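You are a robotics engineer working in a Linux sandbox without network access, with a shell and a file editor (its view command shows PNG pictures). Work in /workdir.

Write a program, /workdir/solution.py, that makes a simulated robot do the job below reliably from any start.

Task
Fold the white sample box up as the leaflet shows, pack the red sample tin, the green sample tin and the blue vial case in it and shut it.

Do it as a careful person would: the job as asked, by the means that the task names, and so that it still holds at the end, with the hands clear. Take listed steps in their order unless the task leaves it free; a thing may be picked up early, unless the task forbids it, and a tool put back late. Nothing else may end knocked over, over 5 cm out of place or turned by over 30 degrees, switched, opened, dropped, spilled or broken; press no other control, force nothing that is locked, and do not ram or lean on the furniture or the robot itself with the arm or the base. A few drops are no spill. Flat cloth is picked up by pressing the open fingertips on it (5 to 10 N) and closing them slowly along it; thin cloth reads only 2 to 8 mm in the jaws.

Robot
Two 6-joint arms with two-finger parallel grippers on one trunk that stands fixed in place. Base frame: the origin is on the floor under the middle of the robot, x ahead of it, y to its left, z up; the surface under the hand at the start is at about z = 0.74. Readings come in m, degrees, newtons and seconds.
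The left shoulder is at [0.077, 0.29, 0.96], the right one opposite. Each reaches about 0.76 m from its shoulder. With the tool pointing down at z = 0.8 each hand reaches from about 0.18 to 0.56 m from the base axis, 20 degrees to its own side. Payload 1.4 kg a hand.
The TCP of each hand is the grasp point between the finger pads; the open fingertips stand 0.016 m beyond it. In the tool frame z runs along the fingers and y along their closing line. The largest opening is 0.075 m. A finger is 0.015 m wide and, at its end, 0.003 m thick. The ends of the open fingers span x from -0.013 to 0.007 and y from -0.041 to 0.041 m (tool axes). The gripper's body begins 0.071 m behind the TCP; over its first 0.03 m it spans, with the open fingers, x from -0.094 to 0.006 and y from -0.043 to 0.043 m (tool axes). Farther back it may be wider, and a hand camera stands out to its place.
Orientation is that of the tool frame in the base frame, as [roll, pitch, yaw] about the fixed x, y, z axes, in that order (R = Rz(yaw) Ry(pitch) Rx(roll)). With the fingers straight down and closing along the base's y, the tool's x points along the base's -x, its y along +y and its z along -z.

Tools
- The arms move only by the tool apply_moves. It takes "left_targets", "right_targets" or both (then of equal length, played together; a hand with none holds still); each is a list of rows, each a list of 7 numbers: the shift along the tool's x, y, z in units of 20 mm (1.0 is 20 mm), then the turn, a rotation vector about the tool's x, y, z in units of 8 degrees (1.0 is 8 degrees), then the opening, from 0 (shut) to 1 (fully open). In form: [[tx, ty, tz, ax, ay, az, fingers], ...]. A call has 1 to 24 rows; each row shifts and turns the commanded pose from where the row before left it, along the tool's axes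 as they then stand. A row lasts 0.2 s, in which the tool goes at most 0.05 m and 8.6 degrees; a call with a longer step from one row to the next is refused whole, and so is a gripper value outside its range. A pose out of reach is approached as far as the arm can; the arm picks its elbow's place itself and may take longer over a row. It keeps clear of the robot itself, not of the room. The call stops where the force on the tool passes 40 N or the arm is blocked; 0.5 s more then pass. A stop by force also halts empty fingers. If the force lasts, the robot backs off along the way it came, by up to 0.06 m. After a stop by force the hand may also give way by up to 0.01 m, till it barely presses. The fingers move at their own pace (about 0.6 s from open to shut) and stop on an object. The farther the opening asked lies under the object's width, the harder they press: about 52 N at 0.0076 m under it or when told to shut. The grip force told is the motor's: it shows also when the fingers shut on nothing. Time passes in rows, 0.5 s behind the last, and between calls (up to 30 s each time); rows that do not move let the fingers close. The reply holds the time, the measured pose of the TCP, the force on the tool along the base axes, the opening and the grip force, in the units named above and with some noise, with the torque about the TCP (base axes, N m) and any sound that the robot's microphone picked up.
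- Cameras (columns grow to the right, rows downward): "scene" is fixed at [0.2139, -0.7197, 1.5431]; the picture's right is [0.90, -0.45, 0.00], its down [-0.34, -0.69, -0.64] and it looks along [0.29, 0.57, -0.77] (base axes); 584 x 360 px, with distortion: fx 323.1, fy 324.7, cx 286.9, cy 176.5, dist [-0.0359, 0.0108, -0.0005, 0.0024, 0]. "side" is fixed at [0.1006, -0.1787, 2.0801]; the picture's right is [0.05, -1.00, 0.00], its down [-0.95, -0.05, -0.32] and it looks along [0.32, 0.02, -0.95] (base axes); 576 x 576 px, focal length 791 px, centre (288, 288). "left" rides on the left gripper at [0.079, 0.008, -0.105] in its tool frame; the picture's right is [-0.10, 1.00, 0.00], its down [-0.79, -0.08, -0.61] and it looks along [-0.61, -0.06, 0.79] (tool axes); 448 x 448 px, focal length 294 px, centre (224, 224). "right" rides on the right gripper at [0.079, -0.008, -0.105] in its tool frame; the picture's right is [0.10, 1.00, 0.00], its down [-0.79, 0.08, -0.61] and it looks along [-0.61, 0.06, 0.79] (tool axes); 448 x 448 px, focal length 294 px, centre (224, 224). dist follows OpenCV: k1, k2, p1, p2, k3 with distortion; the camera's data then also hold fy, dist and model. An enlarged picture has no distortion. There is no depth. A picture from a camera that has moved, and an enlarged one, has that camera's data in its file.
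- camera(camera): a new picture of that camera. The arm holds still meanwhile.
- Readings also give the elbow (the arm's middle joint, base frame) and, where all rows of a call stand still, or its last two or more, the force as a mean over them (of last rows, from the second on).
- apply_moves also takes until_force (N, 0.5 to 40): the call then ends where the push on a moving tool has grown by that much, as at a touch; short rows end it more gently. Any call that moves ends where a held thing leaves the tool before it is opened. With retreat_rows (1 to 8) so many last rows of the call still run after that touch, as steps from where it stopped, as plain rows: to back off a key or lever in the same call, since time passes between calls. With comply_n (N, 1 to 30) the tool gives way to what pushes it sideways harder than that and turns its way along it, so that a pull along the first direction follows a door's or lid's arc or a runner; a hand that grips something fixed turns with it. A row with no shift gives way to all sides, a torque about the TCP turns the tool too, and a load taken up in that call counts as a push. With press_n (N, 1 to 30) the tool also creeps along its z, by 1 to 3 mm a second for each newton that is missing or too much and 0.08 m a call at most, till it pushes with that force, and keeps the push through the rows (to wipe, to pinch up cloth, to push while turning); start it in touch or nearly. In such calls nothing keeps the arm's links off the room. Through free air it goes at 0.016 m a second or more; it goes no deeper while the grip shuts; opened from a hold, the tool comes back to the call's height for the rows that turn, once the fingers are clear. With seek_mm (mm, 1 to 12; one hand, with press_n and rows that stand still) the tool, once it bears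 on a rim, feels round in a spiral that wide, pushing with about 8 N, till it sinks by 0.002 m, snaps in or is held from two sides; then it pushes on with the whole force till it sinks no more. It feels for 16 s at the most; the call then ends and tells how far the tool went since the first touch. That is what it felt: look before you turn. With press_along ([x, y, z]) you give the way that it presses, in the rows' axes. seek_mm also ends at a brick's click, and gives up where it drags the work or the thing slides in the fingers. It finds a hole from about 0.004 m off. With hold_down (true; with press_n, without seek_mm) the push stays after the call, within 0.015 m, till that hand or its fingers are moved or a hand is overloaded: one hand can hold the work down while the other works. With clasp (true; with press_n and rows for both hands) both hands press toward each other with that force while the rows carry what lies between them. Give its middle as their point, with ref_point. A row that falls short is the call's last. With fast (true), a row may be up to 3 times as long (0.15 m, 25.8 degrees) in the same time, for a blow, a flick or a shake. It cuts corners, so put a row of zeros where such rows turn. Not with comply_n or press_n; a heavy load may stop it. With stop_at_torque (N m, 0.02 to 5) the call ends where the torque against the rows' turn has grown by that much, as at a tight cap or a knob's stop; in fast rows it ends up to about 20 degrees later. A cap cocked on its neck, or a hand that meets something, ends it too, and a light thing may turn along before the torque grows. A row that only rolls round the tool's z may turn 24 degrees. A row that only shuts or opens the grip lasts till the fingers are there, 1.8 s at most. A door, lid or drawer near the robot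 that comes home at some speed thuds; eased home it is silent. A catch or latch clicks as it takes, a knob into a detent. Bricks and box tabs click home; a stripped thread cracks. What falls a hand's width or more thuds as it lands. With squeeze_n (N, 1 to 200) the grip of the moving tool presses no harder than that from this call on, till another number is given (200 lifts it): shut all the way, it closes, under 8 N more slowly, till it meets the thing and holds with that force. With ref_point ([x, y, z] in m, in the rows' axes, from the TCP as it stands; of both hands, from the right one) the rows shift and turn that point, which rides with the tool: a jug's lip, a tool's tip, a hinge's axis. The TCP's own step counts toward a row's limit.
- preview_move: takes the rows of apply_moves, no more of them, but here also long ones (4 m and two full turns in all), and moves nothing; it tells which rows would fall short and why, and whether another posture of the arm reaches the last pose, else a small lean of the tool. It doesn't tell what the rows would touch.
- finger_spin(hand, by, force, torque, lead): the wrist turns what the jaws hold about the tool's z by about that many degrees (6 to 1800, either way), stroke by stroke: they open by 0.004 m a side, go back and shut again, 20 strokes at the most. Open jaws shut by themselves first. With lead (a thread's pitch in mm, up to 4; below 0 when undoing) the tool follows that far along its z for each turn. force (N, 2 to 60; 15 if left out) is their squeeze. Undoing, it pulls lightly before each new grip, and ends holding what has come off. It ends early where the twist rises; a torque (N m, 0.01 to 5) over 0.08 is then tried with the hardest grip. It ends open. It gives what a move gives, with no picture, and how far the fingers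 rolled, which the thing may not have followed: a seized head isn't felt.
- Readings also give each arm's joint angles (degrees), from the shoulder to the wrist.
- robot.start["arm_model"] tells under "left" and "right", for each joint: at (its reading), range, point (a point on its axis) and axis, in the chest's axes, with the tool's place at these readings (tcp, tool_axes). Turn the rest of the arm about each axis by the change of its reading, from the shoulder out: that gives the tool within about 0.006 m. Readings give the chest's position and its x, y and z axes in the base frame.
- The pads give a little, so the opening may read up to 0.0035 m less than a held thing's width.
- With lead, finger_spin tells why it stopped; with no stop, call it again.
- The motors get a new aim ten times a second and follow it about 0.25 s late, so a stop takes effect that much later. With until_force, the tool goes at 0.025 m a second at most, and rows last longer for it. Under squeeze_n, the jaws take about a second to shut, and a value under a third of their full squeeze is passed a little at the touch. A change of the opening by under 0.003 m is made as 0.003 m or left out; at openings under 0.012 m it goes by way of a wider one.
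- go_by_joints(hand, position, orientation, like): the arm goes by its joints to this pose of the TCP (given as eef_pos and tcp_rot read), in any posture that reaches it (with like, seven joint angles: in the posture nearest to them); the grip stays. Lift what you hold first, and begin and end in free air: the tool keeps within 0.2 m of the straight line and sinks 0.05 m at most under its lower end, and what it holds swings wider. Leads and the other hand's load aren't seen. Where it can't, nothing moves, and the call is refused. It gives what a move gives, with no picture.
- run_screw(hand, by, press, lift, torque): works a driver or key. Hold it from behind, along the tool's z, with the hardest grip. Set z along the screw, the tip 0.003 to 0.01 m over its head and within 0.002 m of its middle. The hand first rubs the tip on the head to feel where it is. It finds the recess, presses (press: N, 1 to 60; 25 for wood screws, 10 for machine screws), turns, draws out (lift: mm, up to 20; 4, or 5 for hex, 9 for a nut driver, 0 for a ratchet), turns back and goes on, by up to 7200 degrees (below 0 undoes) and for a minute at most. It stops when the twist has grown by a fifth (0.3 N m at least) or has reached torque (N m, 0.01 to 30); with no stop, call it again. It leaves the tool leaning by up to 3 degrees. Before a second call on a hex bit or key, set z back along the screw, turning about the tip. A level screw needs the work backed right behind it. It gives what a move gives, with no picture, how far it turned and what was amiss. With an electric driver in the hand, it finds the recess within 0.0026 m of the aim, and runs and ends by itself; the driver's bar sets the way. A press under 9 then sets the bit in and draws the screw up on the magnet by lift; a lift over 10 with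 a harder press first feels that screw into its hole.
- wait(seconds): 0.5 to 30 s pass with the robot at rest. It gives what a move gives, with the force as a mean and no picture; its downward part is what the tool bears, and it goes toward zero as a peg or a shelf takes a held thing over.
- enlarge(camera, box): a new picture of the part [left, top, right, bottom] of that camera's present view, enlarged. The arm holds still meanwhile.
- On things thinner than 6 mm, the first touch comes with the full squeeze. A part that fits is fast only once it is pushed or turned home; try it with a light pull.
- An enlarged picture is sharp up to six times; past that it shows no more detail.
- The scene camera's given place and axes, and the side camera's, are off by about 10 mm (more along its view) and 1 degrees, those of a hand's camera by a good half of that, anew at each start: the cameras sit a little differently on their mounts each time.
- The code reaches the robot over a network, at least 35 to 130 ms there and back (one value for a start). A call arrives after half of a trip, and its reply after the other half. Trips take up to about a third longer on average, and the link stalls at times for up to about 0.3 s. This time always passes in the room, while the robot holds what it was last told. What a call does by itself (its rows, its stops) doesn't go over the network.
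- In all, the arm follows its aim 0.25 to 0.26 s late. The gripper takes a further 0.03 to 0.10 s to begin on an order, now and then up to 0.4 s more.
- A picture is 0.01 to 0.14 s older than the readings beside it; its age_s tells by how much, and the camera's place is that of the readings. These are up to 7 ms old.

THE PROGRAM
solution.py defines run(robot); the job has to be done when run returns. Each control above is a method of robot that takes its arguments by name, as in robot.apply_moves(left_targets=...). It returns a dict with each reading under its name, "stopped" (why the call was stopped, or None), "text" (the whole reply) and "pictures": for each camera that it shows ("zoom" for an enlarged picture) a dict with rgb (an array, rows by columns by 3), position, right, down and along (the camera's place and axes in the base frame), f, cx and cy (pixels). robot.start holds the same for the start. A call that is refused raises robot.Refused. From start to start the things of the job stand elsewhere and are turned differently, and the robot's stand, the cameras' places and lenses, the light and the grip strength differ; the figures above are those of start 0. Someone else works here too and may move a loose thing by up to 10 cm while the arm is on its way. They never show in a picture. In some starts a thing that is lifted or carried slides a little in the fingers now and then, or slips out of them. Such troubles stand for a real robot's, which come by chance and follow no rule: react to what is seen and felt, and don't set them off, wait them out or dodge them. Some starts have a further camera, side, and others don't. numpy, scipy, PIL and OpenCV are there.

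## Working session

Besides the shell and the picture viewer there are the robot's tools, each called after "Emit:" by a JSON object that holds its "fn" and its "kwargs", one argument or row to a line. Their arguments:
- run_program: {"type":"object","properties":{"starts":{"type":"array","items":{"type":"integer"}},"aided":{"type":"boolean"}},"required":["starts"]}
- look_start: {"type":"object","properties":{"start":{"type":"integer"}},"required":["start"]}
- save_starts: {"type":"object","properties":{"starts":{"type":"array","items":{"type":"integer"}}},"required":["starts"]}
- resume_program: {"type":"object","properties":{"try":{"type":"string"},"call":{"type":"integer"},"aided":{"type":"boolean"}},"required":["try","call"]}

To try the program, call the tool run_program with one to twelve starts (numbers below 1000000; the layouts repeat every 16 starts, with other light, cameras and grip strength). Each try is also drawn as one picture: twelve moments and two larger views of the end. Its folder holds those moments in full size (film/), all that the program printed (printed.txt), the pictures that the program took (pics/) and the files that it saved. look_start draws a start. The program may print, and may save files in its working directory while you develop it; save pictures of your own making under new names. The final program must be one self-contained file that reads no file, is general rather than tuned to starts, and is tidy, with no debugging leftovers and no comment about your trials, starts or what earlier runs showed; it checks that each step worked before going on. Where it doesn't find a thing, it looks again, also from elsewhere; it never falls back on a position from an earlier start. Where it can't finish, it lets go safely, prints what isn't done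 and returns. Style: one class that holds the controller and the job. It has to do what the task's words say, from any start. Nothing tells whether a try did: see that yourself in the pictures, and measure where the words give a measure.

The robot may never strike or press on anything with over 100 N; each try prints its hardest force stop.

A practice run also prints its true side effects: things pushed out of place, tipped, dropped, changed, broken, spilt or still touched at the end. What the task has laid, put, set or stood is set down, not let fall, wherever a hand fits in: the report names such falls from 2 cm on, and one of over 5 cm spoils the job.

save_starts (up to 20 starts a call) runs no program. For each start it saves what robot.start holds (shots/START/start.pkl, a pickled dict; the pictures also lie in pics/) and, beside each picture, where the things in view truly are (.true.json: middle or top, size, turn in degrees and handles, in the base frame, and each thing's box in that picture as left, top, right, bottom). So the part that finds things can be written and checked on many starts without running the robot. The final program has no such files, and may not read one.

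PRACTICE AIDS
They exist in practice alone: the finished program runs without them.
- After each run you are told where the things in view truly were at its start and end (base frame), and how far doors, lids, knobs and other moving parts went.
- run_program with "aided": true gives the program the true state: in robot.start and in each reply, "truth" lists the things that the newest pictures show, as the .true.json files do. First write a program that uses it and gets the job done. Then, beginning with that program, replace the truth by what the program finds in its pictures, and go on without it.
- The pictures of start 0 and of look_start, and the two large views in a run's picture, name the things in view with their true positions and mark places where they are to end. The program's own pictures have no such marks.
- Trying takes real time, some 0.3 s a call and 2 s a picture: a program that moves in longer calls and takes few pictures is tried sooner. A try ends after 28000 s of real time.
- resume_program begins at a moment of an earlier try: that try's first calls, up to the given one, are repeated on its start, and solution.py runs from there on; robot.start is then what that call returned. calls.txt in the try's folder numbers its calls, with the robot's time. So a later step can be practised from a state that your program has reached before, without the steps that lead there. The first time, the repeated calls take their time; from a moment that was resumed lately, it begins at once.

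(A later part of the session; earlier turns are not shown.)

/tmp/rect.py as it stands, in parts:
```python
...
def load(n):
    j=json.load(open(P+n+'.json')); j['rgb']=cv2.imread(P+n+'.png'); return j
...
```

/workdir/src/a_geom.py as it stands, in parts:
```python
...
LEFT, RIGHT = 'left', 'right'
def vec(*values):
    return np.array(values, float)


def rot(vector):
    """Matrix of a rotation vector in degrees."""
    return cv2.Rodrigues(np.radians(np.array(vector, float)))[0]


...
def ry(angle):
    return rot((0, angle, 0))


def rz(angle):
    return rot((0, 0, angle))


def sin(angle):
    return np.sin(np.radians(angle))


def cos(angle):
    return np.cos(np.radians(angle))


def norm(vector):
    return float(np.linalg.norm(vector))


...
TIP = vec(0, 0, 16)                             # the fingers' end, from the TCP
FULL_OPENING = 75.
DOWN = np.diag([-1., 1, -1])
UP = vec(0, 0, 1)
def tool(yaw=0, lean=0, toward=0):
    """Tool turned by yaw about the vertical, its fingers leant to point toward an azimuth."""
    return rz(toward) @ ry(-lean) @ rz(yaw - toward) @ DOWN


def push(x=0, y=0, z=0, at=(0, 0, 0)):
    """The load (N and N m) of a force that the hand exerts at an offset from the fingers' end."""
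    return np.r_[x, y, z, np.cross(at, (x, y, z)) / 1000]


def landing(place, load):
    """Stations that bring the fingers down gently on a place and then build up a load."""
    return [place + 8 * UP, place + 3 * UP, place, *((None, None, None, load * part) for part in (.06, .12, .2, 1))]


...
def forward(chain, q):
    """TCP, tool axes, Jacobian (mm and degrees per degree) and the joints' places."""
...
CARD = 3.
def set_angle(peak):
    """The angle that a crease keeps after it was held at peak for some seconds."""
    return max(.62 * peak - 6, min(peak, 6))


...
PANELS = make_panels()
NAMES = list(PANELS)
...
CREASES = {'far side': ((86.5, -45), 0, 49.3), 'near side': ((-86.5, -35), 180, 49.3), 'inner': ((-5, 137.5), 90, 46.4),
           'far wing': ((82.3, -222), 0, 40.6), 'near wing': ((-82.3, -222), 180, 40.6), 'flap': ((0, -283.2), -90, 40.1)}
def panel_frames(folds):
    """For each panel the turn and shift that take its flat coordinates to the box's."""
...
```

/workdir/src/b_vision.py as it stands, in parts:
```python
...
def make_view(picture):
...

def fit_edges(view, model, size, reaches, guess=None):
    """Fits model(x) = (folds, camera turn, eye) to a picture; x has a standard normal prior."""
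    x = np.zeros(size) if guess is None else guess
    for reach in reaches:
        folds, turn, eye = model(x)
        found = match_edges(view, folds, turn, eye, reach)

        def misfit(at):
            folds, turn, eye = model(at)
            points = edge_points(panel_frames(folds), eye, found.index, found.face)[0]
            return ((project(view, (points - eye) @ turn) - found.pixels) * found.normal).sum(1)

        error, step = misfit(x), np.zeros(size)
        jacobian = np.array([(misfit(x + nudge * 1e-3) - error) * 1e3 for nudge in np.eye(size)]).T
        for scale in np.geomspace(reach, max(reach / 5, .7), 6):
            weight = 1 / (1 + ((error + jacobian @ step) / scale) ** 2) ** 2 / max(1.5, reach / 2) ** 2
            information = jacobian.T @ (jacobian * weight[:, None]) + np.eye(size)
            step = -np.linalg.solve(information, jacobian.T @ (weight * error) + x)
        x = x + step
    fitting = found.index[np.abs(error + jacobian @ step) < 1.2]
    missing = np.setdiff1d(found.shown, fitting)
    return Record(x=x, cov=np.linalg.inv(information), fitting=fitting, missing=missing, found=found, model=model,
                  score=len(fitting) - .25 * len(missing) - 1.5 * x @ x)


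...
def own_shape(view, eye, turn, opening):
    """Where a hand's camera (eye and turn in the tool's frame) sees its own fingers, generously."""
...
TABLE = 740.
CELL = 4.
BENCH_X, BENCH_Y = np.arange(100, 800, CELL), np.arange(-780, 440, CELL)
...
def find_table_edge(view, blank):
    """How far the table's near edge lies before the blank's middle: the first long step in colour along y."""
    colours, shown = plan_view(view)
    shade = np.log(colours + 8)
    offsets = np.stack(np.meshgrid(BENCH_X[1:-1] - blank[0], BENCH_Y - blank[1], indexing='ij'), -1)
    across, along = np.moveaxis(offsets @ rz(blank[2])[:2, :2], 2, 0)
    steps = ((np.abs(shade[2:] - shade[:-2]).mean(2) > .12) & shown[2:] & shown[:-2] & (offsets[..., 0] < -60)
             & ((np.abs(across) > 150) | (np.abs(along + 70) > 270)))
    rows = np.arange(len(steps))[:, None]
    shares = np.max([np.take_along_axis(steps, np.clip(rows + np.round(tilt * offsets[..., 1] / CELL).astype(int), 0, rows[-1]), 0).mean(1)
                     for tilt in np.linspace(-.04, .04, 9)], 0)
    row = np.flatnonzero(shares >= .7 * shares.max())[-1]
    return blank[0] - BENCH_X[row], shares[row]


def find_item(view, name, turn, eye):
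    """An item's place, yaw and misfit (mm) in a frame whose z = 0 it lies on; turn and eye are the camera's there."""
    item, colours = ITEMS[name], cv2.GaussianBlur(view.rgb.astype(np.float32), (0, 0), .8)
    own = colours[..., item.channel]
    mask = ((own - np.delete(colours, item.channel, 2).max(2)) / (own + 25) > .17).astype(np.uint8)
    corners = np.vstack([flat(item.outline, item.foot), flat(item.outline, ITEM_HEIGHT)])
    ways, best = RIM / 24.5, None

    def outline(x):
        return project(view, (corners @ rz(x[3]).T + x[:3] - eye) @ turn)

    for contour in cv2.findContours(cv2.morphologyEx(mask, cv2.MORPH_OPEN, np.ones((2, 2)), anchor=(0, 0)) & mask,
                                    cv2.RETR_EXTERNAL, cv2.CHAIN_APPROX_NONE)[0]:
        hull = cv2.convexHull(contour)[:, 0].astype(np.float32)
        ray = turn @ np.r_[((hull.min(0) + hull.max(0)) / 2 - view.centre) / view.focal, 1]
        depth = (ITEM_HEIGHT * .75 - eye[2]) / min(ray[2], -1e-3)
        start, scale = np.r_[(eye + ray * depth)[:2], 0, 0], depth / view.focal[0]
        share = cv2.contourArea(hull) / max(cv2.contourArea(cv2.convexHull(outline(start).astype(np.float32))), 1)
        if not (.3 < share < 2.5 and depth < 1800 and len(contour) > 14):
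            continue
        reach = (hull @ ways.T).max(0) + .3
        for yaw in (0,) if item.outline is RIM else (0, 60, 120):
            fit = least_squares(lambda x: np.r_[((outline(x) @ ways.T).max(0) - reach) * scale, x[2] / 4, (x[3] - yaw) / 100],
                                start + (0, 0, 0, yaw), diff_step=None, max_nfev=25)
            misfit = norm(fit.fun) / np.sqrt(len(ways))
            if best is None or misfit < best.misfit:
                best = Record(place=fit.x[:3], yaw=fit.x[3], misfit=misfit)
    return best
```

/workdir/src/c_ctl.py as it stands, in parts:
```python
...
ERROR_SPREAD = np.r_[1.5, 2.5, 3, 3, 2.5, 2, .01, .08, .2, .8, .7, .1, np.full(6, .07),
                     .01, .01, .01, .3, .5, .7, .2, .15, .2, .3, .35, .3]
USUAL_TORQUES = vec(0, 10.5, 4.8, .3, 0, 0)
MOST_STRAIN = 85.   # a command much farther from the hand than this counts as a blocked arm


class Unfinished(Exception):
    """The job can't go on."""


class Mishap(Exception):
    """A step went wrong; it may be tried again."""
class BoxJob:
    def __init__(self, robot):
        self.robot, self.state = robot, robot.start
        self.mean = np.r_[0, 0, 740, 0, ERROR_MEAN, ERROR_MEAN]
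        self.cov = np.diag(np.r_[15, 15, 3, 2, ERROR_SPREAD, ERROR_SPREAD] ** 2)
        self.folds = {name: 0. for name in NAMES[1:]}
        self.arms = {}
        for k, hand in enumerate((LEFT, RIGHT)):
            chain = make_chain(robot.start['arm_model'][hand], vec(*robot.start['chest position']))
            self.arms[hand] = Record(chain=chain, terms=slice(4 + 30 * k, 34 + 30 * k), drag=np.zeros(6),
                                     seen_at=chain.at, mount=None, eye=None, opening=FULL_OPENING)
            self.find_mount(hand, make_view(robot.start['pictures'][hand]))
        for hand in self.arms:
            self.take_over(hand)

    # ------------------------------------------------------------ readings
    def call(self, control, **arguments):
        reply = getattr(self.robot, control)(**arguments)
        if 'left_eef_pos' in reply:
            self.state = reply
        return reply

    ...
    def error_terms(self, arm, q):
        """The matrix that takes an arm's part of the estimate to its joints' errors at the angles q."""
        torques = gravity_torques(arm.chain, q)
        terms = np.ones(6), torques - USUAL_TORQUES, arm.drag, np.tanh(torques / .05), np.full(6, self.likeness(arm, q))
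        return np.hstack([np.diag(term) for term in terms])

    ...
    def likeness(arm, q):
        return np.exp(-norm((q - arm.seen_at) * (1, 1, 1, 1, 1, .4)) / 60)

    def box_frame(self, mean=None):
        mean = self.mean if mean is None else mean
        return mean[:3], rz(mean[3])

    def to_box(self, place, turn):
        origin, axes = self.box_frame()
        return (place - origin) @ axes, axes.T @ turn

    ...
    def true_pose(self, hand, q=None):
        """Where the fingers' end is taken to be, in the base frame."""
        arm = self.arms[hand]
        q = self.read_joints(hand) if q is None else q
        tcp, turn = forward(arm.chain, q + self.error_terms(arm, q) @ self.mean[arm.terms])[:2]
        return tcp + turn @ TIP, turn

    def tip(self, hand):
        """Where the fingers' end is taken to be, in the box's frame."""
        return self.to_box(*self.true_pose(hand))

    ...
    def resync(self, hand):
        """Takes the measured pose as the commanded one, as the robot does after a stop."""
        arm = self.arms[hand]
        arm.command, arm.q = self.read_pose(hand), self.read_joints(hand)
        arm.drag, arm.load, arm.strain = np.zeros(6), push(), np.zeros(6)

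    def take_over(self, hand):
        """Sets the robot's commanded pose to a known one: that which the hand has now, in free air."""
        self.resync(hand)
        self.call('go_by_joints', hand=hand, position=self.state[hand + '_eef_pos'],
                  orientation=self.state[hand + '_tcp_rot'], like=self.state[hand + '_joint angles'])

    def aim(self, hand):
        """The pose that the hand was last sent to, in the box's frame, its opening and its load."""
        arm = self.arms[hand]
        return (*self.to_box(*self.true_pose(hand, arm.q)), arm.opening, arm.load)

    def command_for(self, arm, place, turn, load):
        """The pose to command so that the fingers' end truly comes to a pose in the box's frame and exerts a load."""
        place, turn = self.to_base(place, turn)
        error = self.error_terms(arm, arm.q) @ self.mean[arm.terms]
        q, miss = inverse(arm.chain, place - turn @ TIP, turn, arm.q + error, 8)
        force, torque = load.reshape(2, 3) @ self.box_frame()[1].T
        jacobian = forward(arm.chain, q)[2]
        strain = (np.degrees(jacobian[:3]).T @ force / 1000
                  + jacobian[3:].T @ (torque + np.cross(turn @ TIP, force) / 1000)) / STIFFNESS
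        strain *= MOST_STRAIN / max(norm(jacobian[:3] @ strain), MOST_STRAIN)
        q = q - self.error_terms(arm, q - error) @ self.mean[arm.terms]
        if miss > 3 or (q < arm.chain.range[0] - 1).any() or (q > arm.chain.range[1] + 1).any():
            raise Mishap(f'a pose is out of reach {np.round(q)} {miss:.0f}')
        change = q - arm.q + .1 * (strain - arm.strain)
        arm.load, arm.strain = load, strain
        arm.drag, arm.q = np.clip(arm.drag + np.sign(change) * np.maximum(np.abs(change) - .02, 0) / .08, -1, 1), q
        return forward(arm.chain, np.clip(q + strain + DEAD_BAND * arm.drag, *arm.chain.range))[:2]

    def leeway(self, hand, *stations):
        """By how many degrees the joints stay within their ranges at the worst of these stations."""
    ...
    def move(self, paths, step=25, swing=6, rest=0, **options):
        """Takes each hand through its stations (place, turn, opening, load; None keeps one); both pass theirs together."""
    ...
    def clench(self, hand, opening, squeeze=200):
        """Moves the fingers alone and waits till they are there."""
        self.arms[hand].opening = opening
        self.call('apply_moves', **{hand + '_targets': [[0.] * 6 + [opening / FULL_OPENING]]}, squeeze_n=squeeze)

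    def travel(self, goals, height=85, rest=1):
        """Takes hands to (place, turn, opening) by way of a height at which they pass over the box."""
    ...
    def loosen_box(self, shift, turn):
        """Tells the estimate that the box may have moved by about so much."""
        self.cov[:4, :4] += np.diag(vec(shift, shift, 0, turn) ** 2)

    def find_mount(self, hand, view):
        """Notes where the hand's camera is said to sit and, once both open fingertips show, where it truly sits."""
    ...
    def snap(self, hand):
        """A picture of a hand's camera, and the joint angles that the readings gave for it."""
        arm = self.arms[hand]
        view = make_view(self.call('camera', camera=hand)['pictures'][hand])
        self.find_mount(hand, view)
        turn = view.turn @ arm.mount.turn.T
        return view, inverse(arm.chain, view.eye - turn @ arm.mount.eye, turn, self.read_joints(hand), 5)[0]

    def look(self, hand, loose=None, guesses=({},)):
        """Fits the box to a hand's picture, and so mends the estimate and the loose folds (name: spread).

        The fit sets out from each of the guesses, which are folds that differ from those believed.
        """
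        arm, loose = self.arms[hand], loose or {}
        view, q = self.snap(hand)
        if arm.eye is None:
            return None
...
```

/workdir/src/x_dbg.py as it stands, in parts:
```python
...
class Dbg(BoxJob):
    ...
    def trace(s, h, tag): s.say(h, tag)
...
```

```bash
cd /workdir; mkdir -p old/ctx8; cp src/*.py old/ctx8/; python3 - <<'E'
p='src/b_vision.py'; s=open(p).read()
old=s[s.index("    steps = ((np.abs(shade[2:]"):s.index("def find_item")]
new='''    usable = shown[2:] & shown[:-2] & (offsets[..., 0] < -60) & ((np.abs(across) > 150) | (np.abs(along + 70) > 270))
    steps, rows = usable & (np.abs(shade[2:] - shade[:-2]).mean(2) > .12), np.arange(len(usable))[:, None]
    lines = [np.clip(rows + np.round(tilt * offsets[..., 1] / CELL).astype(int), 0, rows[-1]) for tilt in np.linspace(-.04, .04, 9)]
    shares = np.max([np.take_along_axis(steps, line, 0).sum(1) for line in lines], 0) / np.maximum(usable.sum(1), 150)
    return blank[0] - BENCH_X[np.flatnonzero(shares >= .55 * shares.max())[-1]]


'''
s=s.replace(old,new)
s=s.replace('''                                start + (0, 0, 0, yaw), diff_step=None, max_nfev=25)
            misfit = norm(fit.fun) / np.sqrt(len(ways))
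            if best is None or misfit < best.misfit:
                best = Record(place=fit.x[:3], yaw=fit.x[3], misfit=misfit)''','''                                start + (0, 0, 0, yaw), max_nfev=25)
            misfit = norm(fit.fun) / np.sqrt(len(ways))
            if best is None or misfit < best.misfit:
                best = Record(place=fit.x[:3] if misfit < 3 else start[:3], yaw=fit.x[3], misfit=misfit)''')
s=s.replace("x[2] / 4,","x[2] / 2.5,")
open(p,'w').write(s)

p='src/c_ctl.py'; s=open(p).read()
s=s[:s.index("    def look(self")]+'''    def camera_pose(self, hand, q):
        """The axes and the eye of a hand's camera in the base frame."""
        arm = self.arms[hand]
        place, turn = self.true_pose(hand, q)
        return turn @ arm.mount.turn, place + turn @ (arm.eye - TIP)

    def look(self, hand, loose=None, guesses=({},)):
        """Fits the box to a hand's picture, and so mends the estimate and the loose folds (name: spread).

        The fit sets out from each of the guesses, which are folds that differ from those believed.
        Where it explains the picture badly, the box is sought all round in case it has been moved.
        """
        arm, loose = self.arms[hand], loose or {}
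        view, q = self.snap(hand)
        if self.folds['front'] > 60:    # the inside of the box is now as dark as the grippers
            view.dark &= own_shape(view, arm.eye, arm.mount.turn, self.width(hand))
        rest, kept = np.arange(arm.terms.stop - 6, arm.terms.stop), self.likeness(arm, q) * .9
        self.mean[rest] *= kept
        self.cov[rest] *= kept
        self.cov[:, rest] *= kept
        self.cov[rest, rest] += (1 - kept ** 2) * ERROR_SPREAD[-6:] ** 2
        arm.seen_at = q
        fit = self.fit_box(arm, view, q, self.cov, loose, guesses)
        if len(fit.fitting) < max(25, 1.5 * len(fit.missing)):
            wide = self.cov + np.diag(np.r_[60, 60, 0, 10, np.zeros(60)] ** 2)
            wide = self.fit_box(arm, view, q, wide, loose, guesses[:1], SEARCH)
            fit = wide if wide.score > max(fit.score, 20) + 30 else fit
        fit.view, fit.q, fit.good = view, q, len(fit.fitting) > max(25, .8 * len(fit.missing))
        if fit.good:
            self.folds, self.mean, self.cov = fit.folds, fit.mean, fit.new_cov
        return fit

    def fit_box(self, arm, view, q, cov, loose, guesses, shifts=None):
        """The best fit from these guesses and shifts of the box, with the estimate that follows from it."""
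        terms = self.error_terms(arm, q)
        tcp, turn, jacobian, _ = forward(arm.chain, q + terms @ self.mean[arm.terms])
        # How the tool's pose about its TCP, as seen from the box, changes with the estimate.
        effect = np.zeros((6, len(self.mean)))
        effect[:, arm.terms], effect[:3, :3] = jacobian @ terms, -np.eye(3)
        effect[:, 3] = -np.r_[np.radians(np.cross(UP, tcp - self.mean[:3])), UP]
        spread = effect @ cov @ effect.T + np.diag(vec(.3, .3, .3, .1, .1, .1) ** 2)
        root = np.linalg.cholesky(spread)

        def model(folds, x):
            change = root @ x[:6]
            axes = rot(change[3:]) @ turn
            eye, camera = self.to_box(tcp + change[:3] + axes @ arm.eye, axes @ arm.mount.turn)
            return {**folds, **{name: folds[name] + loose[name] * v for name, v in zip(loose, x[6:])}}, camera, eye

        if shifts is None:
            doubt = (2.5 * np.sqrt(np.trace(spread[:3, :3])) + 5 * np.sqrt(np.trace(spread[3:, 3:]))
                     + 2 * max(loose.values(), default=0))
            reaches = [reach for reach in (70, 50, 30, 20, 14, 8) if reach < doubt + 10]
            starts = [(reaches[k:], np.zeros(6)) for k in range(min(3, len(reaches)))]
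        else:
            starts = [((40, 28, 18, 10), np.linalg.solve(root, effect[:, :2] @ shift)) for shift in shifts]
        fit, best = None, -np.inf
        for guess in guesses:
            for reaches, x in starts:
                trial = fit_edges(view, partial(model, {**self.folds, **guess}), (*reaches, 5, 3, 3), np.r_[x, np.zeros(len(loose))])
                if trial.score - 3 * (guess is not guesses[0]) > best:
                    fit, best = trial, trial.score - 3 * (guess is not guesses[0])
        gain = cov @ effect.T @ np.linalg.inv(root).T
        fit.mean, fit.new_cov = self.mean + gain @ fit.x[:6], cov - gain @ (np.eye(6) - fit.cov[:6, :6]) @ gain.T
        return fit

    def approach(self, hand, place, turn, opening, loose=None, guesses=({},), height=85):
        """Takes a hand to a place above the box and looks, till it is there by what it sees."""
        for _ in range(3):
            self.travel({hand: (place, turn, opening)}, height)
            fit = self.look(hand, loose, guesses)
            if not fit.good:
                raise Mishap('the box is not where it was')
            if norm(self.tip(hand)[0] - place) < 18:
                return fit
            height = place[2]
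        raise Mishap('the hand does not get to its place')

    def gauge(self, hand, name, lowest=0, **loose):
        """Measures a fold that is believed to have been made, allowing for any angle down to the lowest."""
        believed = self.folds[name]
        fit = self.look(hand, {name: 5, **loose}, [{name: fold} for fold in (*np.arange(believed, lowest + 8, -20), lowest)])
        if not fit.good:
            raise Mishap('the box is not where it was')
        return self.folds[name]
'''
s=s.replace('''        view = make_view(self.call('camera', camera=hand)['pictures'][hand])
        self.find_mount(hand, view)
''','''        view = make_view(self.call('camera', camera=hand)['pictures'][hand])
        self.find_mount(hand, view)
        if arm.eye is None:
            raise Mishap('the camera does not make out its fingertips')
''')
s=s.replace("MOST_STRAIN = 85.","SEARCH = [vec(x, y) for x in range(-100, 101, 25) for y in range(-100, 101, 25) if np.hypot(x, y) < 115]\nMOST_STRAIN = 85.")
s=s.replace("np.r_[0, 0, 740, 0,","np.r_[0, 0, TABLE, 0,")
s=s.replace("        self.arms = {}\n","        self.arms, self.items, self.edge, self.held = {}, {}, None, None\n")
s=s.replace("eye=None, opening=FULL_OPENING)","eye=None, opening=FULL_OPENING, holds=None)")
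s=s.replace('''        for hand in self.arms:
            self.take_over(hand)
''','''            self.resync(hand)
''')
s=s.replace("raise Mishap(f'a pose is out of reach {np.round(q)} {miss:.0f}')","raise Mishap('a pose is out of reach')")
open(p,'w').write(s)

p='src/b_vision.py'; s=open(p).read()
s=s.replace('''def fit_edges(view, model, size, reaches, guess=None):
    """Fits model(x) = (folds, camera turn, eye) to a picture; x has a standard normal prior."""
    x = np.zeros(size) if guess is None else guess
''','''def fit_edges(view, model, reaches, x):
    """Fits model(x) = (folds, camera turn, eye) to a picture; x has a standard normal prior."""
    size = len(x)
''').replace("found=found, model=model,","found=found, folds=model(x)[0],")
open(p,'w').write(s)
E
cat > src/d_fold.py <<'E'

    # ------------------------------------------------------------ holding and moving the blank

    def hold(self, hand, spot, turn, force=17):
        """Has a hand's shut fingers press the card down at spot, unless they do so already."""
        if self.arms[hand].holds != spot:
            self.lift_off(hand)
            self.approach(hand, vec(*spot, 65), turn, 0)
            self.move({hand: [vec(*spot, 25), *landing(vec(*spot, CARD + 1), push(z=-force))]}, step=15)
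            self.arms[hand].holds = spot

    def lift_off(self, hand):
        """Takes a hand's load off and raises it above the box's walls."""
        place = self.aim(hand)[0]
        self.arms[hand].holds = None
        if place[2] < 65:
            self.move({hand: [(None, None, None, push()), vec(*place[:2], 72)]}, step=35, rest=1)

    def park(self, hand):
        """Takes a hand out of the other's way."""
        place, turn = self.to_box(PARKED[hand], DOWN)
        self.lift_off(hand)
        if norm(self.aim(hand)[0] - place) > 25:
            self.move({hand: [(self.aim(hand)[0] + 30 * UP, None, None, push()), (place, turn, FULL_OPENING)]}, step=40, swing=8.3)

    def slide(self, goal):
        """Slides the box toward goal (x, y in the base frame) under the right hand's open fingertips."""
        if norm(goal[:2] - self.mean[:2]) < 10:
            return True
        self.park(LEFT)
        turn = tool(-self.mean[3])
        for spot in (vec(0, -20, CARD), vec(-30, -30, CARD), vec(-50, -35, CARD), vec(0, -180, CARD)):
            if self.leeway(RIGHT, (spot, turn), (spot + vec(*(goal[:2] - self.mean[:2]), 0) @ self.box_frame()[1], turn)) > 4:
                break
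        self.approach(RIGHT, spot + 65 * UP, turn, FULL_OPENING)
        shift = vec(*(goal[:2] - self.mean[:2]), 0) @ self.box_frame()[1]
        along = shift / norm(shift)
        self.move({RIGHT: [spot + 25 * UP, *landing(spot, push(z=-14))]}, step=15)
        landed = self.tip(RIGHT)[0]
        self.move({RIGHT: [(None, None, None, push(*(6 * along[:2]), -14)), spot + shift + 8 * along]}, step=12, rest=1)
        moved = self.tip(RIGHT)[0] - landed
        self.trace(RIGHT, 'slid')
        self.move({RIGHT: [(landed * UP + (landed + moved) * (1 - UP), None, None, push(z=-8))]})
        self.lift_off(RIGHT)
        self.mean[:2] += (self.box_frame()[1] @ moved)[:2]
        self.loosen_box(4 + .08 * norm(shift), 2 + .03 * norm(shift))
        return self.look(RIGHT).good and norm(goal[:2] - self.mean[:2]) < 14

    def carry(self, side, goal):
        """Takes the box by a raised side wall and slides it to goal (x, y, yaw in the base frame)."""
        start = self.mean[[0, 1, 3]]
        if norm(goal[:2] - start[:2]) < 10 and abs(goal[2] - start[2]) < 4:
            return True
        self.park(LEFT)
        out, place, turn = rz(CREASES[side][1])[:, 0], vec(*CREASES[side][0], 22), tool(90) @ ry(-12)
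        self.approach(RIGHT, place + 6 * out + 50 * UP, turn, 60, {side: 4})
        self.move({RIGHT: [place + 6 * out, (place + 2 * out, None, 25), (place, None, 0)]}, step=12, rest=4, squeeze_n=45)
        self.trace(RIGHT, 'gripped')
        if self.width(RIGHT) > .8:
            start = self.mean[[0, 1, 3]]
            poses = np.linspace(start, goal, int(max(norm(goal[:2] - start[:2]) / 15, abs(goal[2] - start[2]) / 3)) + 2)[1:]
            self.loosen_box(5, 2)
            self.move({RIGHT: [self.to_box(vec(x, y, self.mean[2]) + rz(yaw) @ (place + 2 * UP), rz(yaw) @ turn)
                               for x, y, yaw in poses]}, rest=2)
            self.mean[[0, 1, 3]] = goal
        self.move({RIGHT: [(place + 3 * out, None, 20), (place + 8 * out, None, 50), (), place + 8 * out + 60 * UP]},
                  rest=1, squeeze_n=200)
        self.gauge(RIGHT, side, 60)
        return norm(goal[:2] - self.mean[:2]) < 16 and abs(goal[2] - self.mean[3]) < 6

    # ------------------------------------------------------------ folding

    def pinch(self, name):
        """Lifts a flat panel's edge well off the table with one hand.

        One pad is closed against the panel's edge while the other fingertip, pressed on the card, slides
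        just over the crease. The hand then rolls about the crease and takes the panel along.
        """
        if self.folds[name] > 14:
            return True
        hand, other = (LEFT, RIGHT) if name == 'inner' else (RIGHT, LEFT)
        spot, outward, length = CREASES[name]
        out, hinge, span = rz(outward)[:, 0], vec(*spot, CARD), length - 5

        def station(inset, lean, width, opening=None, force=19, share=1., inward=0):
            along = out * cos(lean) + UP * sin(lean)
            return (hinge - inset * out + along * width / 2, tool((outward + 90) % 180, lean, outward) @ ry(-skew),
                    opening or width, push(*(-force * UP - inward * along), at=-along * width / 2 * share))

        for roll, skew in ((54, 0), (54, 8), (50, 8), (50, 16), (46, 16), (46, 24), (42, 24), (38, 24)):
            if self.leeway(hand, station(10, -3, length + 15), station(-3, roll, span)) > 4:
                break
        self.park(other)
        for tilt in (-2, -.5, -3.5):
            down = station(10, tilt, length + 15, share=.2)
            self.approach(hand, down[0] + 55 * UP, down[1], FULL_OPENING, {name: 3}, height=85 if tilt == -2 else 55)
            self.move({hand: [(down[0] + 25 * UP, *down[1:3]), *landing(down[0], down[3])]}, step=15)
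            self.move({hand: [station(min(10, width - length + 2), tilt, width, share=.2)
                              for width in np.linspace(length + 15, span, 6)[1:]]}, rest=1)
            self.move({hand: [station(-3, tilt, span, span + 4, share=.7)]}, rest=1)
            self.move({hand: [station(-3, tilt, span, span - 8, share=.7, inward=4)]}, rest=4, squeeze_n=10)
            self.trace(hand, f'bite {name} {roll} {skew} {tilt}')
            lean = 0
            if self.width(hand) > length - 7.5 and self.grip(hand) > 4:
                lean = roll
                self.move({hand: [station(-3, part, span, span - 8, inward=4) for part in np.linspace(tilt, roll, 25)[1:]]})
                self.call('wait', seconds=1.5)
                self.trace(hand, 'roll')
            held = lean and self.grip(hand) > 3.5
            self.move({hand: [station(-5, lean, span + 8, FULL_OPENING, 10), station(-5, lean, FULL_OPENING, force=10),
                              station(-5, lean / 2, FULL_OPENING, force=0), (down[0] + 60 * UP, down[1])]},
                      step=35, swing=8, rest=1, squeeze_n=200)
            self.loosen_box(4, 1)
            self.folds[name] = set_angle(roll) - 2 if held else min(lean, 10)
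            if self.gauge(hand, name) > (14 if held else 18):
                return True
        return False

    def sweep(self, name):
        """Pushes a lifted panel far over with the right hand's shut fingers, sets the crease and eases it back."""
        way, (_, outward, length) = SWEEPS[name], CREASES[name]
        if self.folds[name] >= way.least:
            return True
        if not self.pinch(name):
            return False
        self.hold(LEFT, *way.holder)
        out, hinge = rz(outward)[:, 0], vec(*way.spot, CARD / 2)

        def station(fold, share=1):
            along, normal = out * cos(fold) + UP * sin(fold), out * sin(fold) - UP * cos(fold)
            force = (np.interp(fold, (60, 90, 163), (2.5, 4.5, 7.5)) + way.extra * np.clip((fold - 135) / 20, 0, 1.3)) * share
            force *= np.clip((fold - angle) / max(10, angle - 20), 0, 1)
            if fold < 90:
                depth = np.interp(fold, (45, 75), (np.clip(length * sin(angle) / 2, 6, 10), 10))
                return hinge + length * along + CARD / 2 * normal - depth * UP + way.offset * out, way.turn, 0, push(*(-force * out))
            return (hinge + (length - 10) * along + (CARD / 2 + way.offset * sin(fold)) * normal,
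                    rot(np.cross(UP, out) * np.interp(fold, (90, 135), (0, way.lean))) @ way.turn, 0, push(*(-force * normal)))

        angle = self.folds[name]
        self.approach(RIGHT, station(angle)[0] + 22 * out + 55 * UP, way.turn, 0, {name: 4})
        angle = self.folds[name]
        start, peak = station(angle)[0], min(way.peak + 5 * (angle > way.least - 12), 166)
        self.move({RIGHT: [start + 22 * out + 16 * UP, start + 17 * out + 8 * UP, start + 12 * out + 3 * UP,
                           start + 5 * out + UP]}, step=12, rest=1)
        self.trace(RIGHT, 'low')
        sag = np.clip(start[2] + 1 - self.tip(RIGHT)[0][2], -3, 5) * UP
        folds = np.linspace(angle, peak, int((peak - angle) / 9) + 2)
        self.move({RIGHT: [(station(fold)[0] + sag * (fold < angle + 25), *station(fold)[1:]) for fold in folds]}, step=8)
        self.call('wait', seconds=4.5)
        self.trace(RIGHT, 'peak')
        back = set_angle(peak) - 20
        self.move({RIGHT: [*(station(fold, 0) for fold in np.linspace(peak, back, 7)), station(back)[0] + 8 * out + 50 * UP]},
                  step=15, rest=1)
        self.loosen_box(3, 1.5)
        self.folds[name] = set_angle(peak) + 3
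        ears = [ear for ear in NAMES if PANELS[ear][0] == name]
        self.folds.update({ear: min(self.folds[ear], -30) for ear in ears if self.folds[ear] < 20})
        return self.gauge(RIGHT, name, min(angle, 20), **dict.fromkeys(ears, 8)) >= way.least

    def fold_ear(self, which, end):
        """Takes an ear by its faces and turns it in about its crease, while the side wall stays upright."""
        side, ear = which + ' side', f'{which} {end} ear'
        across, along = 1 if which == 'far' else -1, 1 if end == 'front' else -1
        hand, peak, least = (LEFT, 154, 83) if end == 'front' else (RIGHT, 160, 88)
        if self.folds[ear] >= least:
            return True
        peak += 5 * (self.folds[ear] > least - 12)
        if hand == LEFT:
            self.lift_off(LEFT)
            self.hold(RIGHT, (0, -30), tool(0, 30, 70))
        else:
            self.hold(LEFT, *ON_BASE)

        def spot(fold, radius=38):
            return vec(across * (86.5 - radius * sin(fold)), along * (78.2 + radius * cos(fold)), 31)

        def station(fold, opening):
            return spot(fold), tool(across * along * (fold - 90)) @ ry(-14 * (across > 0) * fold / peak), opening

        def beside():
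            """Where the open jaws come down round the ear."""
            if self.folds[ear] > first:
                return spot(self.folds[ear])
            inward = spot(first + 1) - spot(first - 1)
            return spot(self.folds[ear], 40) + 8 * inward / norm(inward)

        first = next((fold for fold in (0, 8, 16) if self.leeway(hand, station(fold, 0)) > 4), 24)
        self.approach(hand, beside() + 50 * UP, station(max(first, self.folds[ear]), 0)[1], 54, {side: 3, ear: 8})
        around, first = beside(), max(first, self.folds[ear])
        self.move({hand: [(around + 25 * UP, station(first, 0)[1]), around + 8 * UP, around]}, step=12, rest=1)
        self.move({hand: [((around + spot(first)) / 2, None, 30), station(first, 12)]}, step=8, rest=1)
        self.clench(hand, 0, 18)
        self.trace(hand, 'ear held')
        if self.width(hand) > 1.8:
            self.move({hand: [station(fold, 0) for fold in np.linspace(first, peak, 18)[1:]]}, swing=8)
            self.call('wait', seconds=4)
            self.trace(hand, 'ear peak')
            self.move({hand: [station(fold, 0) for fold in np.linspace(peak, set_angle(peak) + 3, 8)[1:]]}, swing=8)
            self.folds[ear] = set_angle(peak)
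        place = self.aim(hand)[0]
        self.move({hand: [(None, None, 25), (), place + 30 * UP, (place + 60 * UP, None, 50)]}, rest=1, squeeze_n=200)
        self.loosen_box(2, 1)
        return self.gauge(hand, ear, -30, **{side: 2}) >= least

    def roll_front(self):
        """Raises the front wall by its inner wall, rolls that over the ears and presses the tabs home."""
        across, turn = -58, tool(0, 26, 180)

        def station(front, top, inner, depth, opening, force):
            """One fingertip on the inner wall's outer face, the other that opening farther forward."""
            frame, total = panel_frames({'front': front, 'top': top, 'inner': inner})['inner'], front + top + inner
            if total < 90:
                place, along = frame[0] @ vec(across, 185, 0) + frame[1] + vec(0, 3.5, -depth), vec(0, -1, 0)
            else:
                place, along = frame[0] @ vec(across, 183.9 - depth, 0) + frame[1], vec(0, -sin(total), cos(total))
                place = place + vec(0, np.interp(total, (150, 210), (3, 0)), 0)
            opening = opening if opening > 0 else 83.1 - opening - place[1]
            return place + (0, opening / 2, 0), turn, opening, push(*(force * along))

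        self.lift_off(LEFT)
        self.hold(RIGHT, (-40, -10), tool(0, 30, 80))
        self.approach(LEFT, vec(across, 198, 70), turn, 0, {'inner': 4})
        lifted = self.folds['inner']
        grip = np.clip(46.4 * sin(lifted) / 2, 6, 10)
        path = [station(97 * part, 13 * min(1, 3 * part), lifted + (58 - lifted) * part, np.interp(part, (.2, .5), (grip, 10)),
                        np.interp(part, (.15, .75), (.1, 58)), 3) for part in np.linspace(0, 1, 17)]
        start = path[0][0]
        self.move({LEFT: [start + (0, 20, 16), start + (0, 16, 8), start + (0, 11, 3), start + (0, 5, 1)]}, step=12, rest=1, squeeze_n=200)
        self.trace(LEFT, 'low')
        self.move({LEFT: path}, step=10)
        self.trace(LEFT, 'over')
        self.move({LEFT: [station(front, 13, inner, 9, -gap, force) for front, inner, gap, force in (
            (96, 70, 14, 4), (96, 80, 12, 4), (96, 90, 10, 5), (94, 100, 8, 6), (94, 110, 6, 7), (94, 120, 4, 7))]}, step=8, rest=1)
        self.trace(LEFT, 'down')
        self.move({LEFT: [(vec(across, 73, 24), turn, 22, push(z=-5))]}, rest=1)
        heard = self.move({LEFT: [(vec(across, 78, 24), turn, 0, push(z=-3))]}, rest=4)
        self.trace(LEFT, 'squeezed')
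        heard += self.move({LEFT: [(None, None, 13)]}, rest=3)
        # The gripper's body now lies over the middle of the ridge and presses it down.
        for height, force in ((20, 6), (16, 12), (14, 18), (12, 24), (12, 24), (11, 26), (10, 28)):
            heard += self.move({LEFT: [(vec(across, 76, height), turn, 13, push(z=-force, at=(110, 0, 35)))]}, step=6, rest=2)
            if force > 20:
                heard += self.move({LEFT: [(None, None, 0)]}, rest=4) + self.move({LEFT: [(None, None, 13)]}, rest=3)
            self.trace(LEFT, 'pressed')
            if heard.count('click') >= 2:
                break
        self.move({LEFT: [(None, None, 30, push())]}, rest=2)
        self.move({LEFT: [self.aim(LEFT)[0] + 60 * UP]})
        self.loosen_box(3, 1.5)
        if heard.count('click') < 2:
            return False
        self.folds.update(dict.fromkeys(('front', 'top', 'inner', 'far side', 'near side', 'far front ear', 'near front ear'), 89.5))
        return True
E
python3 - <<'E'
p='/workdir/src/c_ctl.py'; s=open(p).read()
s=s.replace('''

class Unfinished''','''
PARKED = {LEFT: vec(310, 300, 900), RIGHT: vec(330, -330, 900)}
# Where the left hand holds the card down, how it is turned, and its force.
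ON_BASE, ON_LID = ((0, 60), tool(0, 30, -70), 17), ((0, -150), tool(0, 32, -75), 23)
# How each lifted panel is swept: at which spot of its crease, with what turn of the tool, how far the fingers' end
# stays from the card, the lean that the tool adds, the fold to reach, the force added for the ears, the fold to keep.
SWEEPS = {name: Record(spot=spot, turn=turn, offset=offset, lean=lean, peak=peak, extra=extra, least=least, holder=holder)
          for name, spot, turn, offset, lean, peak, extra, least, holder in (
              ('near side', (-86.5, -35), tool(80, 3, 0), 4, 0, 154, 9, 85, ON_BASE),
              ('far side', (86.5, -45), tool(0, 18, 50), 8, 20, 155, 9, 85, ON_BASE),
              ('near wing', (-82.3, -215), tool(80, 16, 80), 4, 0, 161, 0, 93, ON_LID),
              ('far wing', (82.3, -205), tool(0, 18, 50), 8, 20, 160, 0, 93, ON_LID),
              ('flap', (0, -283.2), tool(0, 10, 90), 3, 0, 116, 0, 58, ON_LID))}


class Unfinished''',1)
open(p,'w').write(s)
E
cat exp/g8.py; python3 - <<'E'
import pickle,numpy as np
for i in range(16): s=pickle.load(open(f'/workdir/shots/{i}/start.pkl','rb')); print(i,np.round(np.array(s['right_eef_pos'])*1000),end=' ')
E
```

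```text
def run(robot):
    s = Dbg.make(robot); R = RIGHT; L = LEFT; hand = L; turn = tool(0, 26, 180); self = s; X = -58
    s.folds.update(s.tfolds())
    s.lift_off(R); s.press({R: ((-45, -30), tool(0, 30, 80))})
    lifted = self.folds['inner']

    def station(front, top, inner, depth, opening, force):
        frame, total = panel_frames({'front': front, 'top': top, 'inner': inner})['inner'], front + top + inner
        if total < 90:
            place, along = frame[0] @ vec(X, 185, 0) + frame[1] + vec(0, 3.5, -depth), vec(0, -1, 0)
        else:
            place, along = frame[0] @ vec(X, 183.9 - depth, 0) + frame[1], vec(0, -sin(total), cos(total))
            place = place + vec(0, np.interp(total, (150, 210), (3, 0)), 0)
        opening = opening if opening > 0 else 83.1 - opening - place[1]
        return place + (0, opening / 2, 0), turn, opening, push(*(force * along))

    grip = np.clip(46.4 * sin(lifted) - 6, 6, 10)
    path = [station(97 * part, 13 * min(1, 3 * part), lifted + (58 - lifted) * part, np.interp(part, (.2, .5), (grip, 10)),
                    np.interp(part, (.15, .75), (.1, 58)), np.interp(part, (.1, .5), (3, 3))) for part in np.linspace(0, 1, 17)]
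    self.travel({hand: (path[0][0] + (0, 14, 60), turn, 0)}, rest=1); s.look(L)
    self.move({hand: [path[0][0] + (0, 14, 12), path[0][0] + (0, 14, 5), path[0][0] + (0, 14, 0)]}, step=15, rest=1, squeeze_n=200)
    self.move({hand: path}, step=10)
    self.trace(hand, 'over')
    self.move({hand: [station(96, 13, inner, 9, -gap, force) for inner, gap, force in ((70, 14, 4), (80, 12, 4), (90, 10, 5))]}, step=8, rest=1)
    self.trace(hand, 'flat')
    self.move({hand: [station(94, 13, inner, 9, -gap, force) for inner, gap, force in ((100, 8, 6), (110, 6, 7), (120, 4, 7))]}, step=8, rest=1)
    self.trace(hand, 'down')
    self.move({hand: [(vec(X, 73, 24), turn, 22, push(z=-5))]}, rest=1); s.trace(L, 'down')
    self.move({hand: [(vec(X, 78, 24), turn, 0, push(z=-3))]}, rest=4); s.trace(L, 'squeezed'); s.mark('squeezed')
    self.move({hand: [(None, None, 13)]}, rest=3); s.trace(L, 'eased')
    for z, f in ((20, 6), (16, 12), (14, 18), (12, 24)):
        s.move({L: [(vec(X, 76, z), turn, 13, push(z=-f, at=(110, 0, 35)))]}, step=6, rest=2); s.trace(L, 'press')
    s.zoom('scene', (0, 80, 50), 300)
    for k in range(2):
        self.move({hand: [(None, None, 0)]}, rest=4); s.trace(L, 'squeezed')
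        self.move({hand: [(None, None, 13)]}, rest=3); s.trace(L, 'eased')
    self.move({hand: [(None, None, 30, push())]}, rest=2)
    self.trace(hand, 'open')
    self.move({hand: [self.aim(hand)[0] + 60 * UP, (vec(0, 80, 100), tool(0), 75)]})
    s.folds.update(s.tfolds())
    s.look(L); print(s.ang()); s.zoom('side', (0, 60, 20), 300)
    s.mark('front')
0 [ 312. -111.  951.] 1 [ 316. -102.  951.] 2 [ 331. -212.  950.] 3 [ 357. -165.  951.] 4 [ 284. -175. 1003.] 5 [ 313. -240. 1009.] 6 [ 302. -140.  989.] 7 [ 276. -441.  984.] 8 [269. -39. 951.] 9 [ 331. -214.  996.] 10 [ 304. -135.  981.] 11 [257. -85. 996.] 12 [269. -49. 950.] 13 [ 337. -204.  950.] 14 [268. -45. 950.] 15 [269.  -7. 952.] 
```

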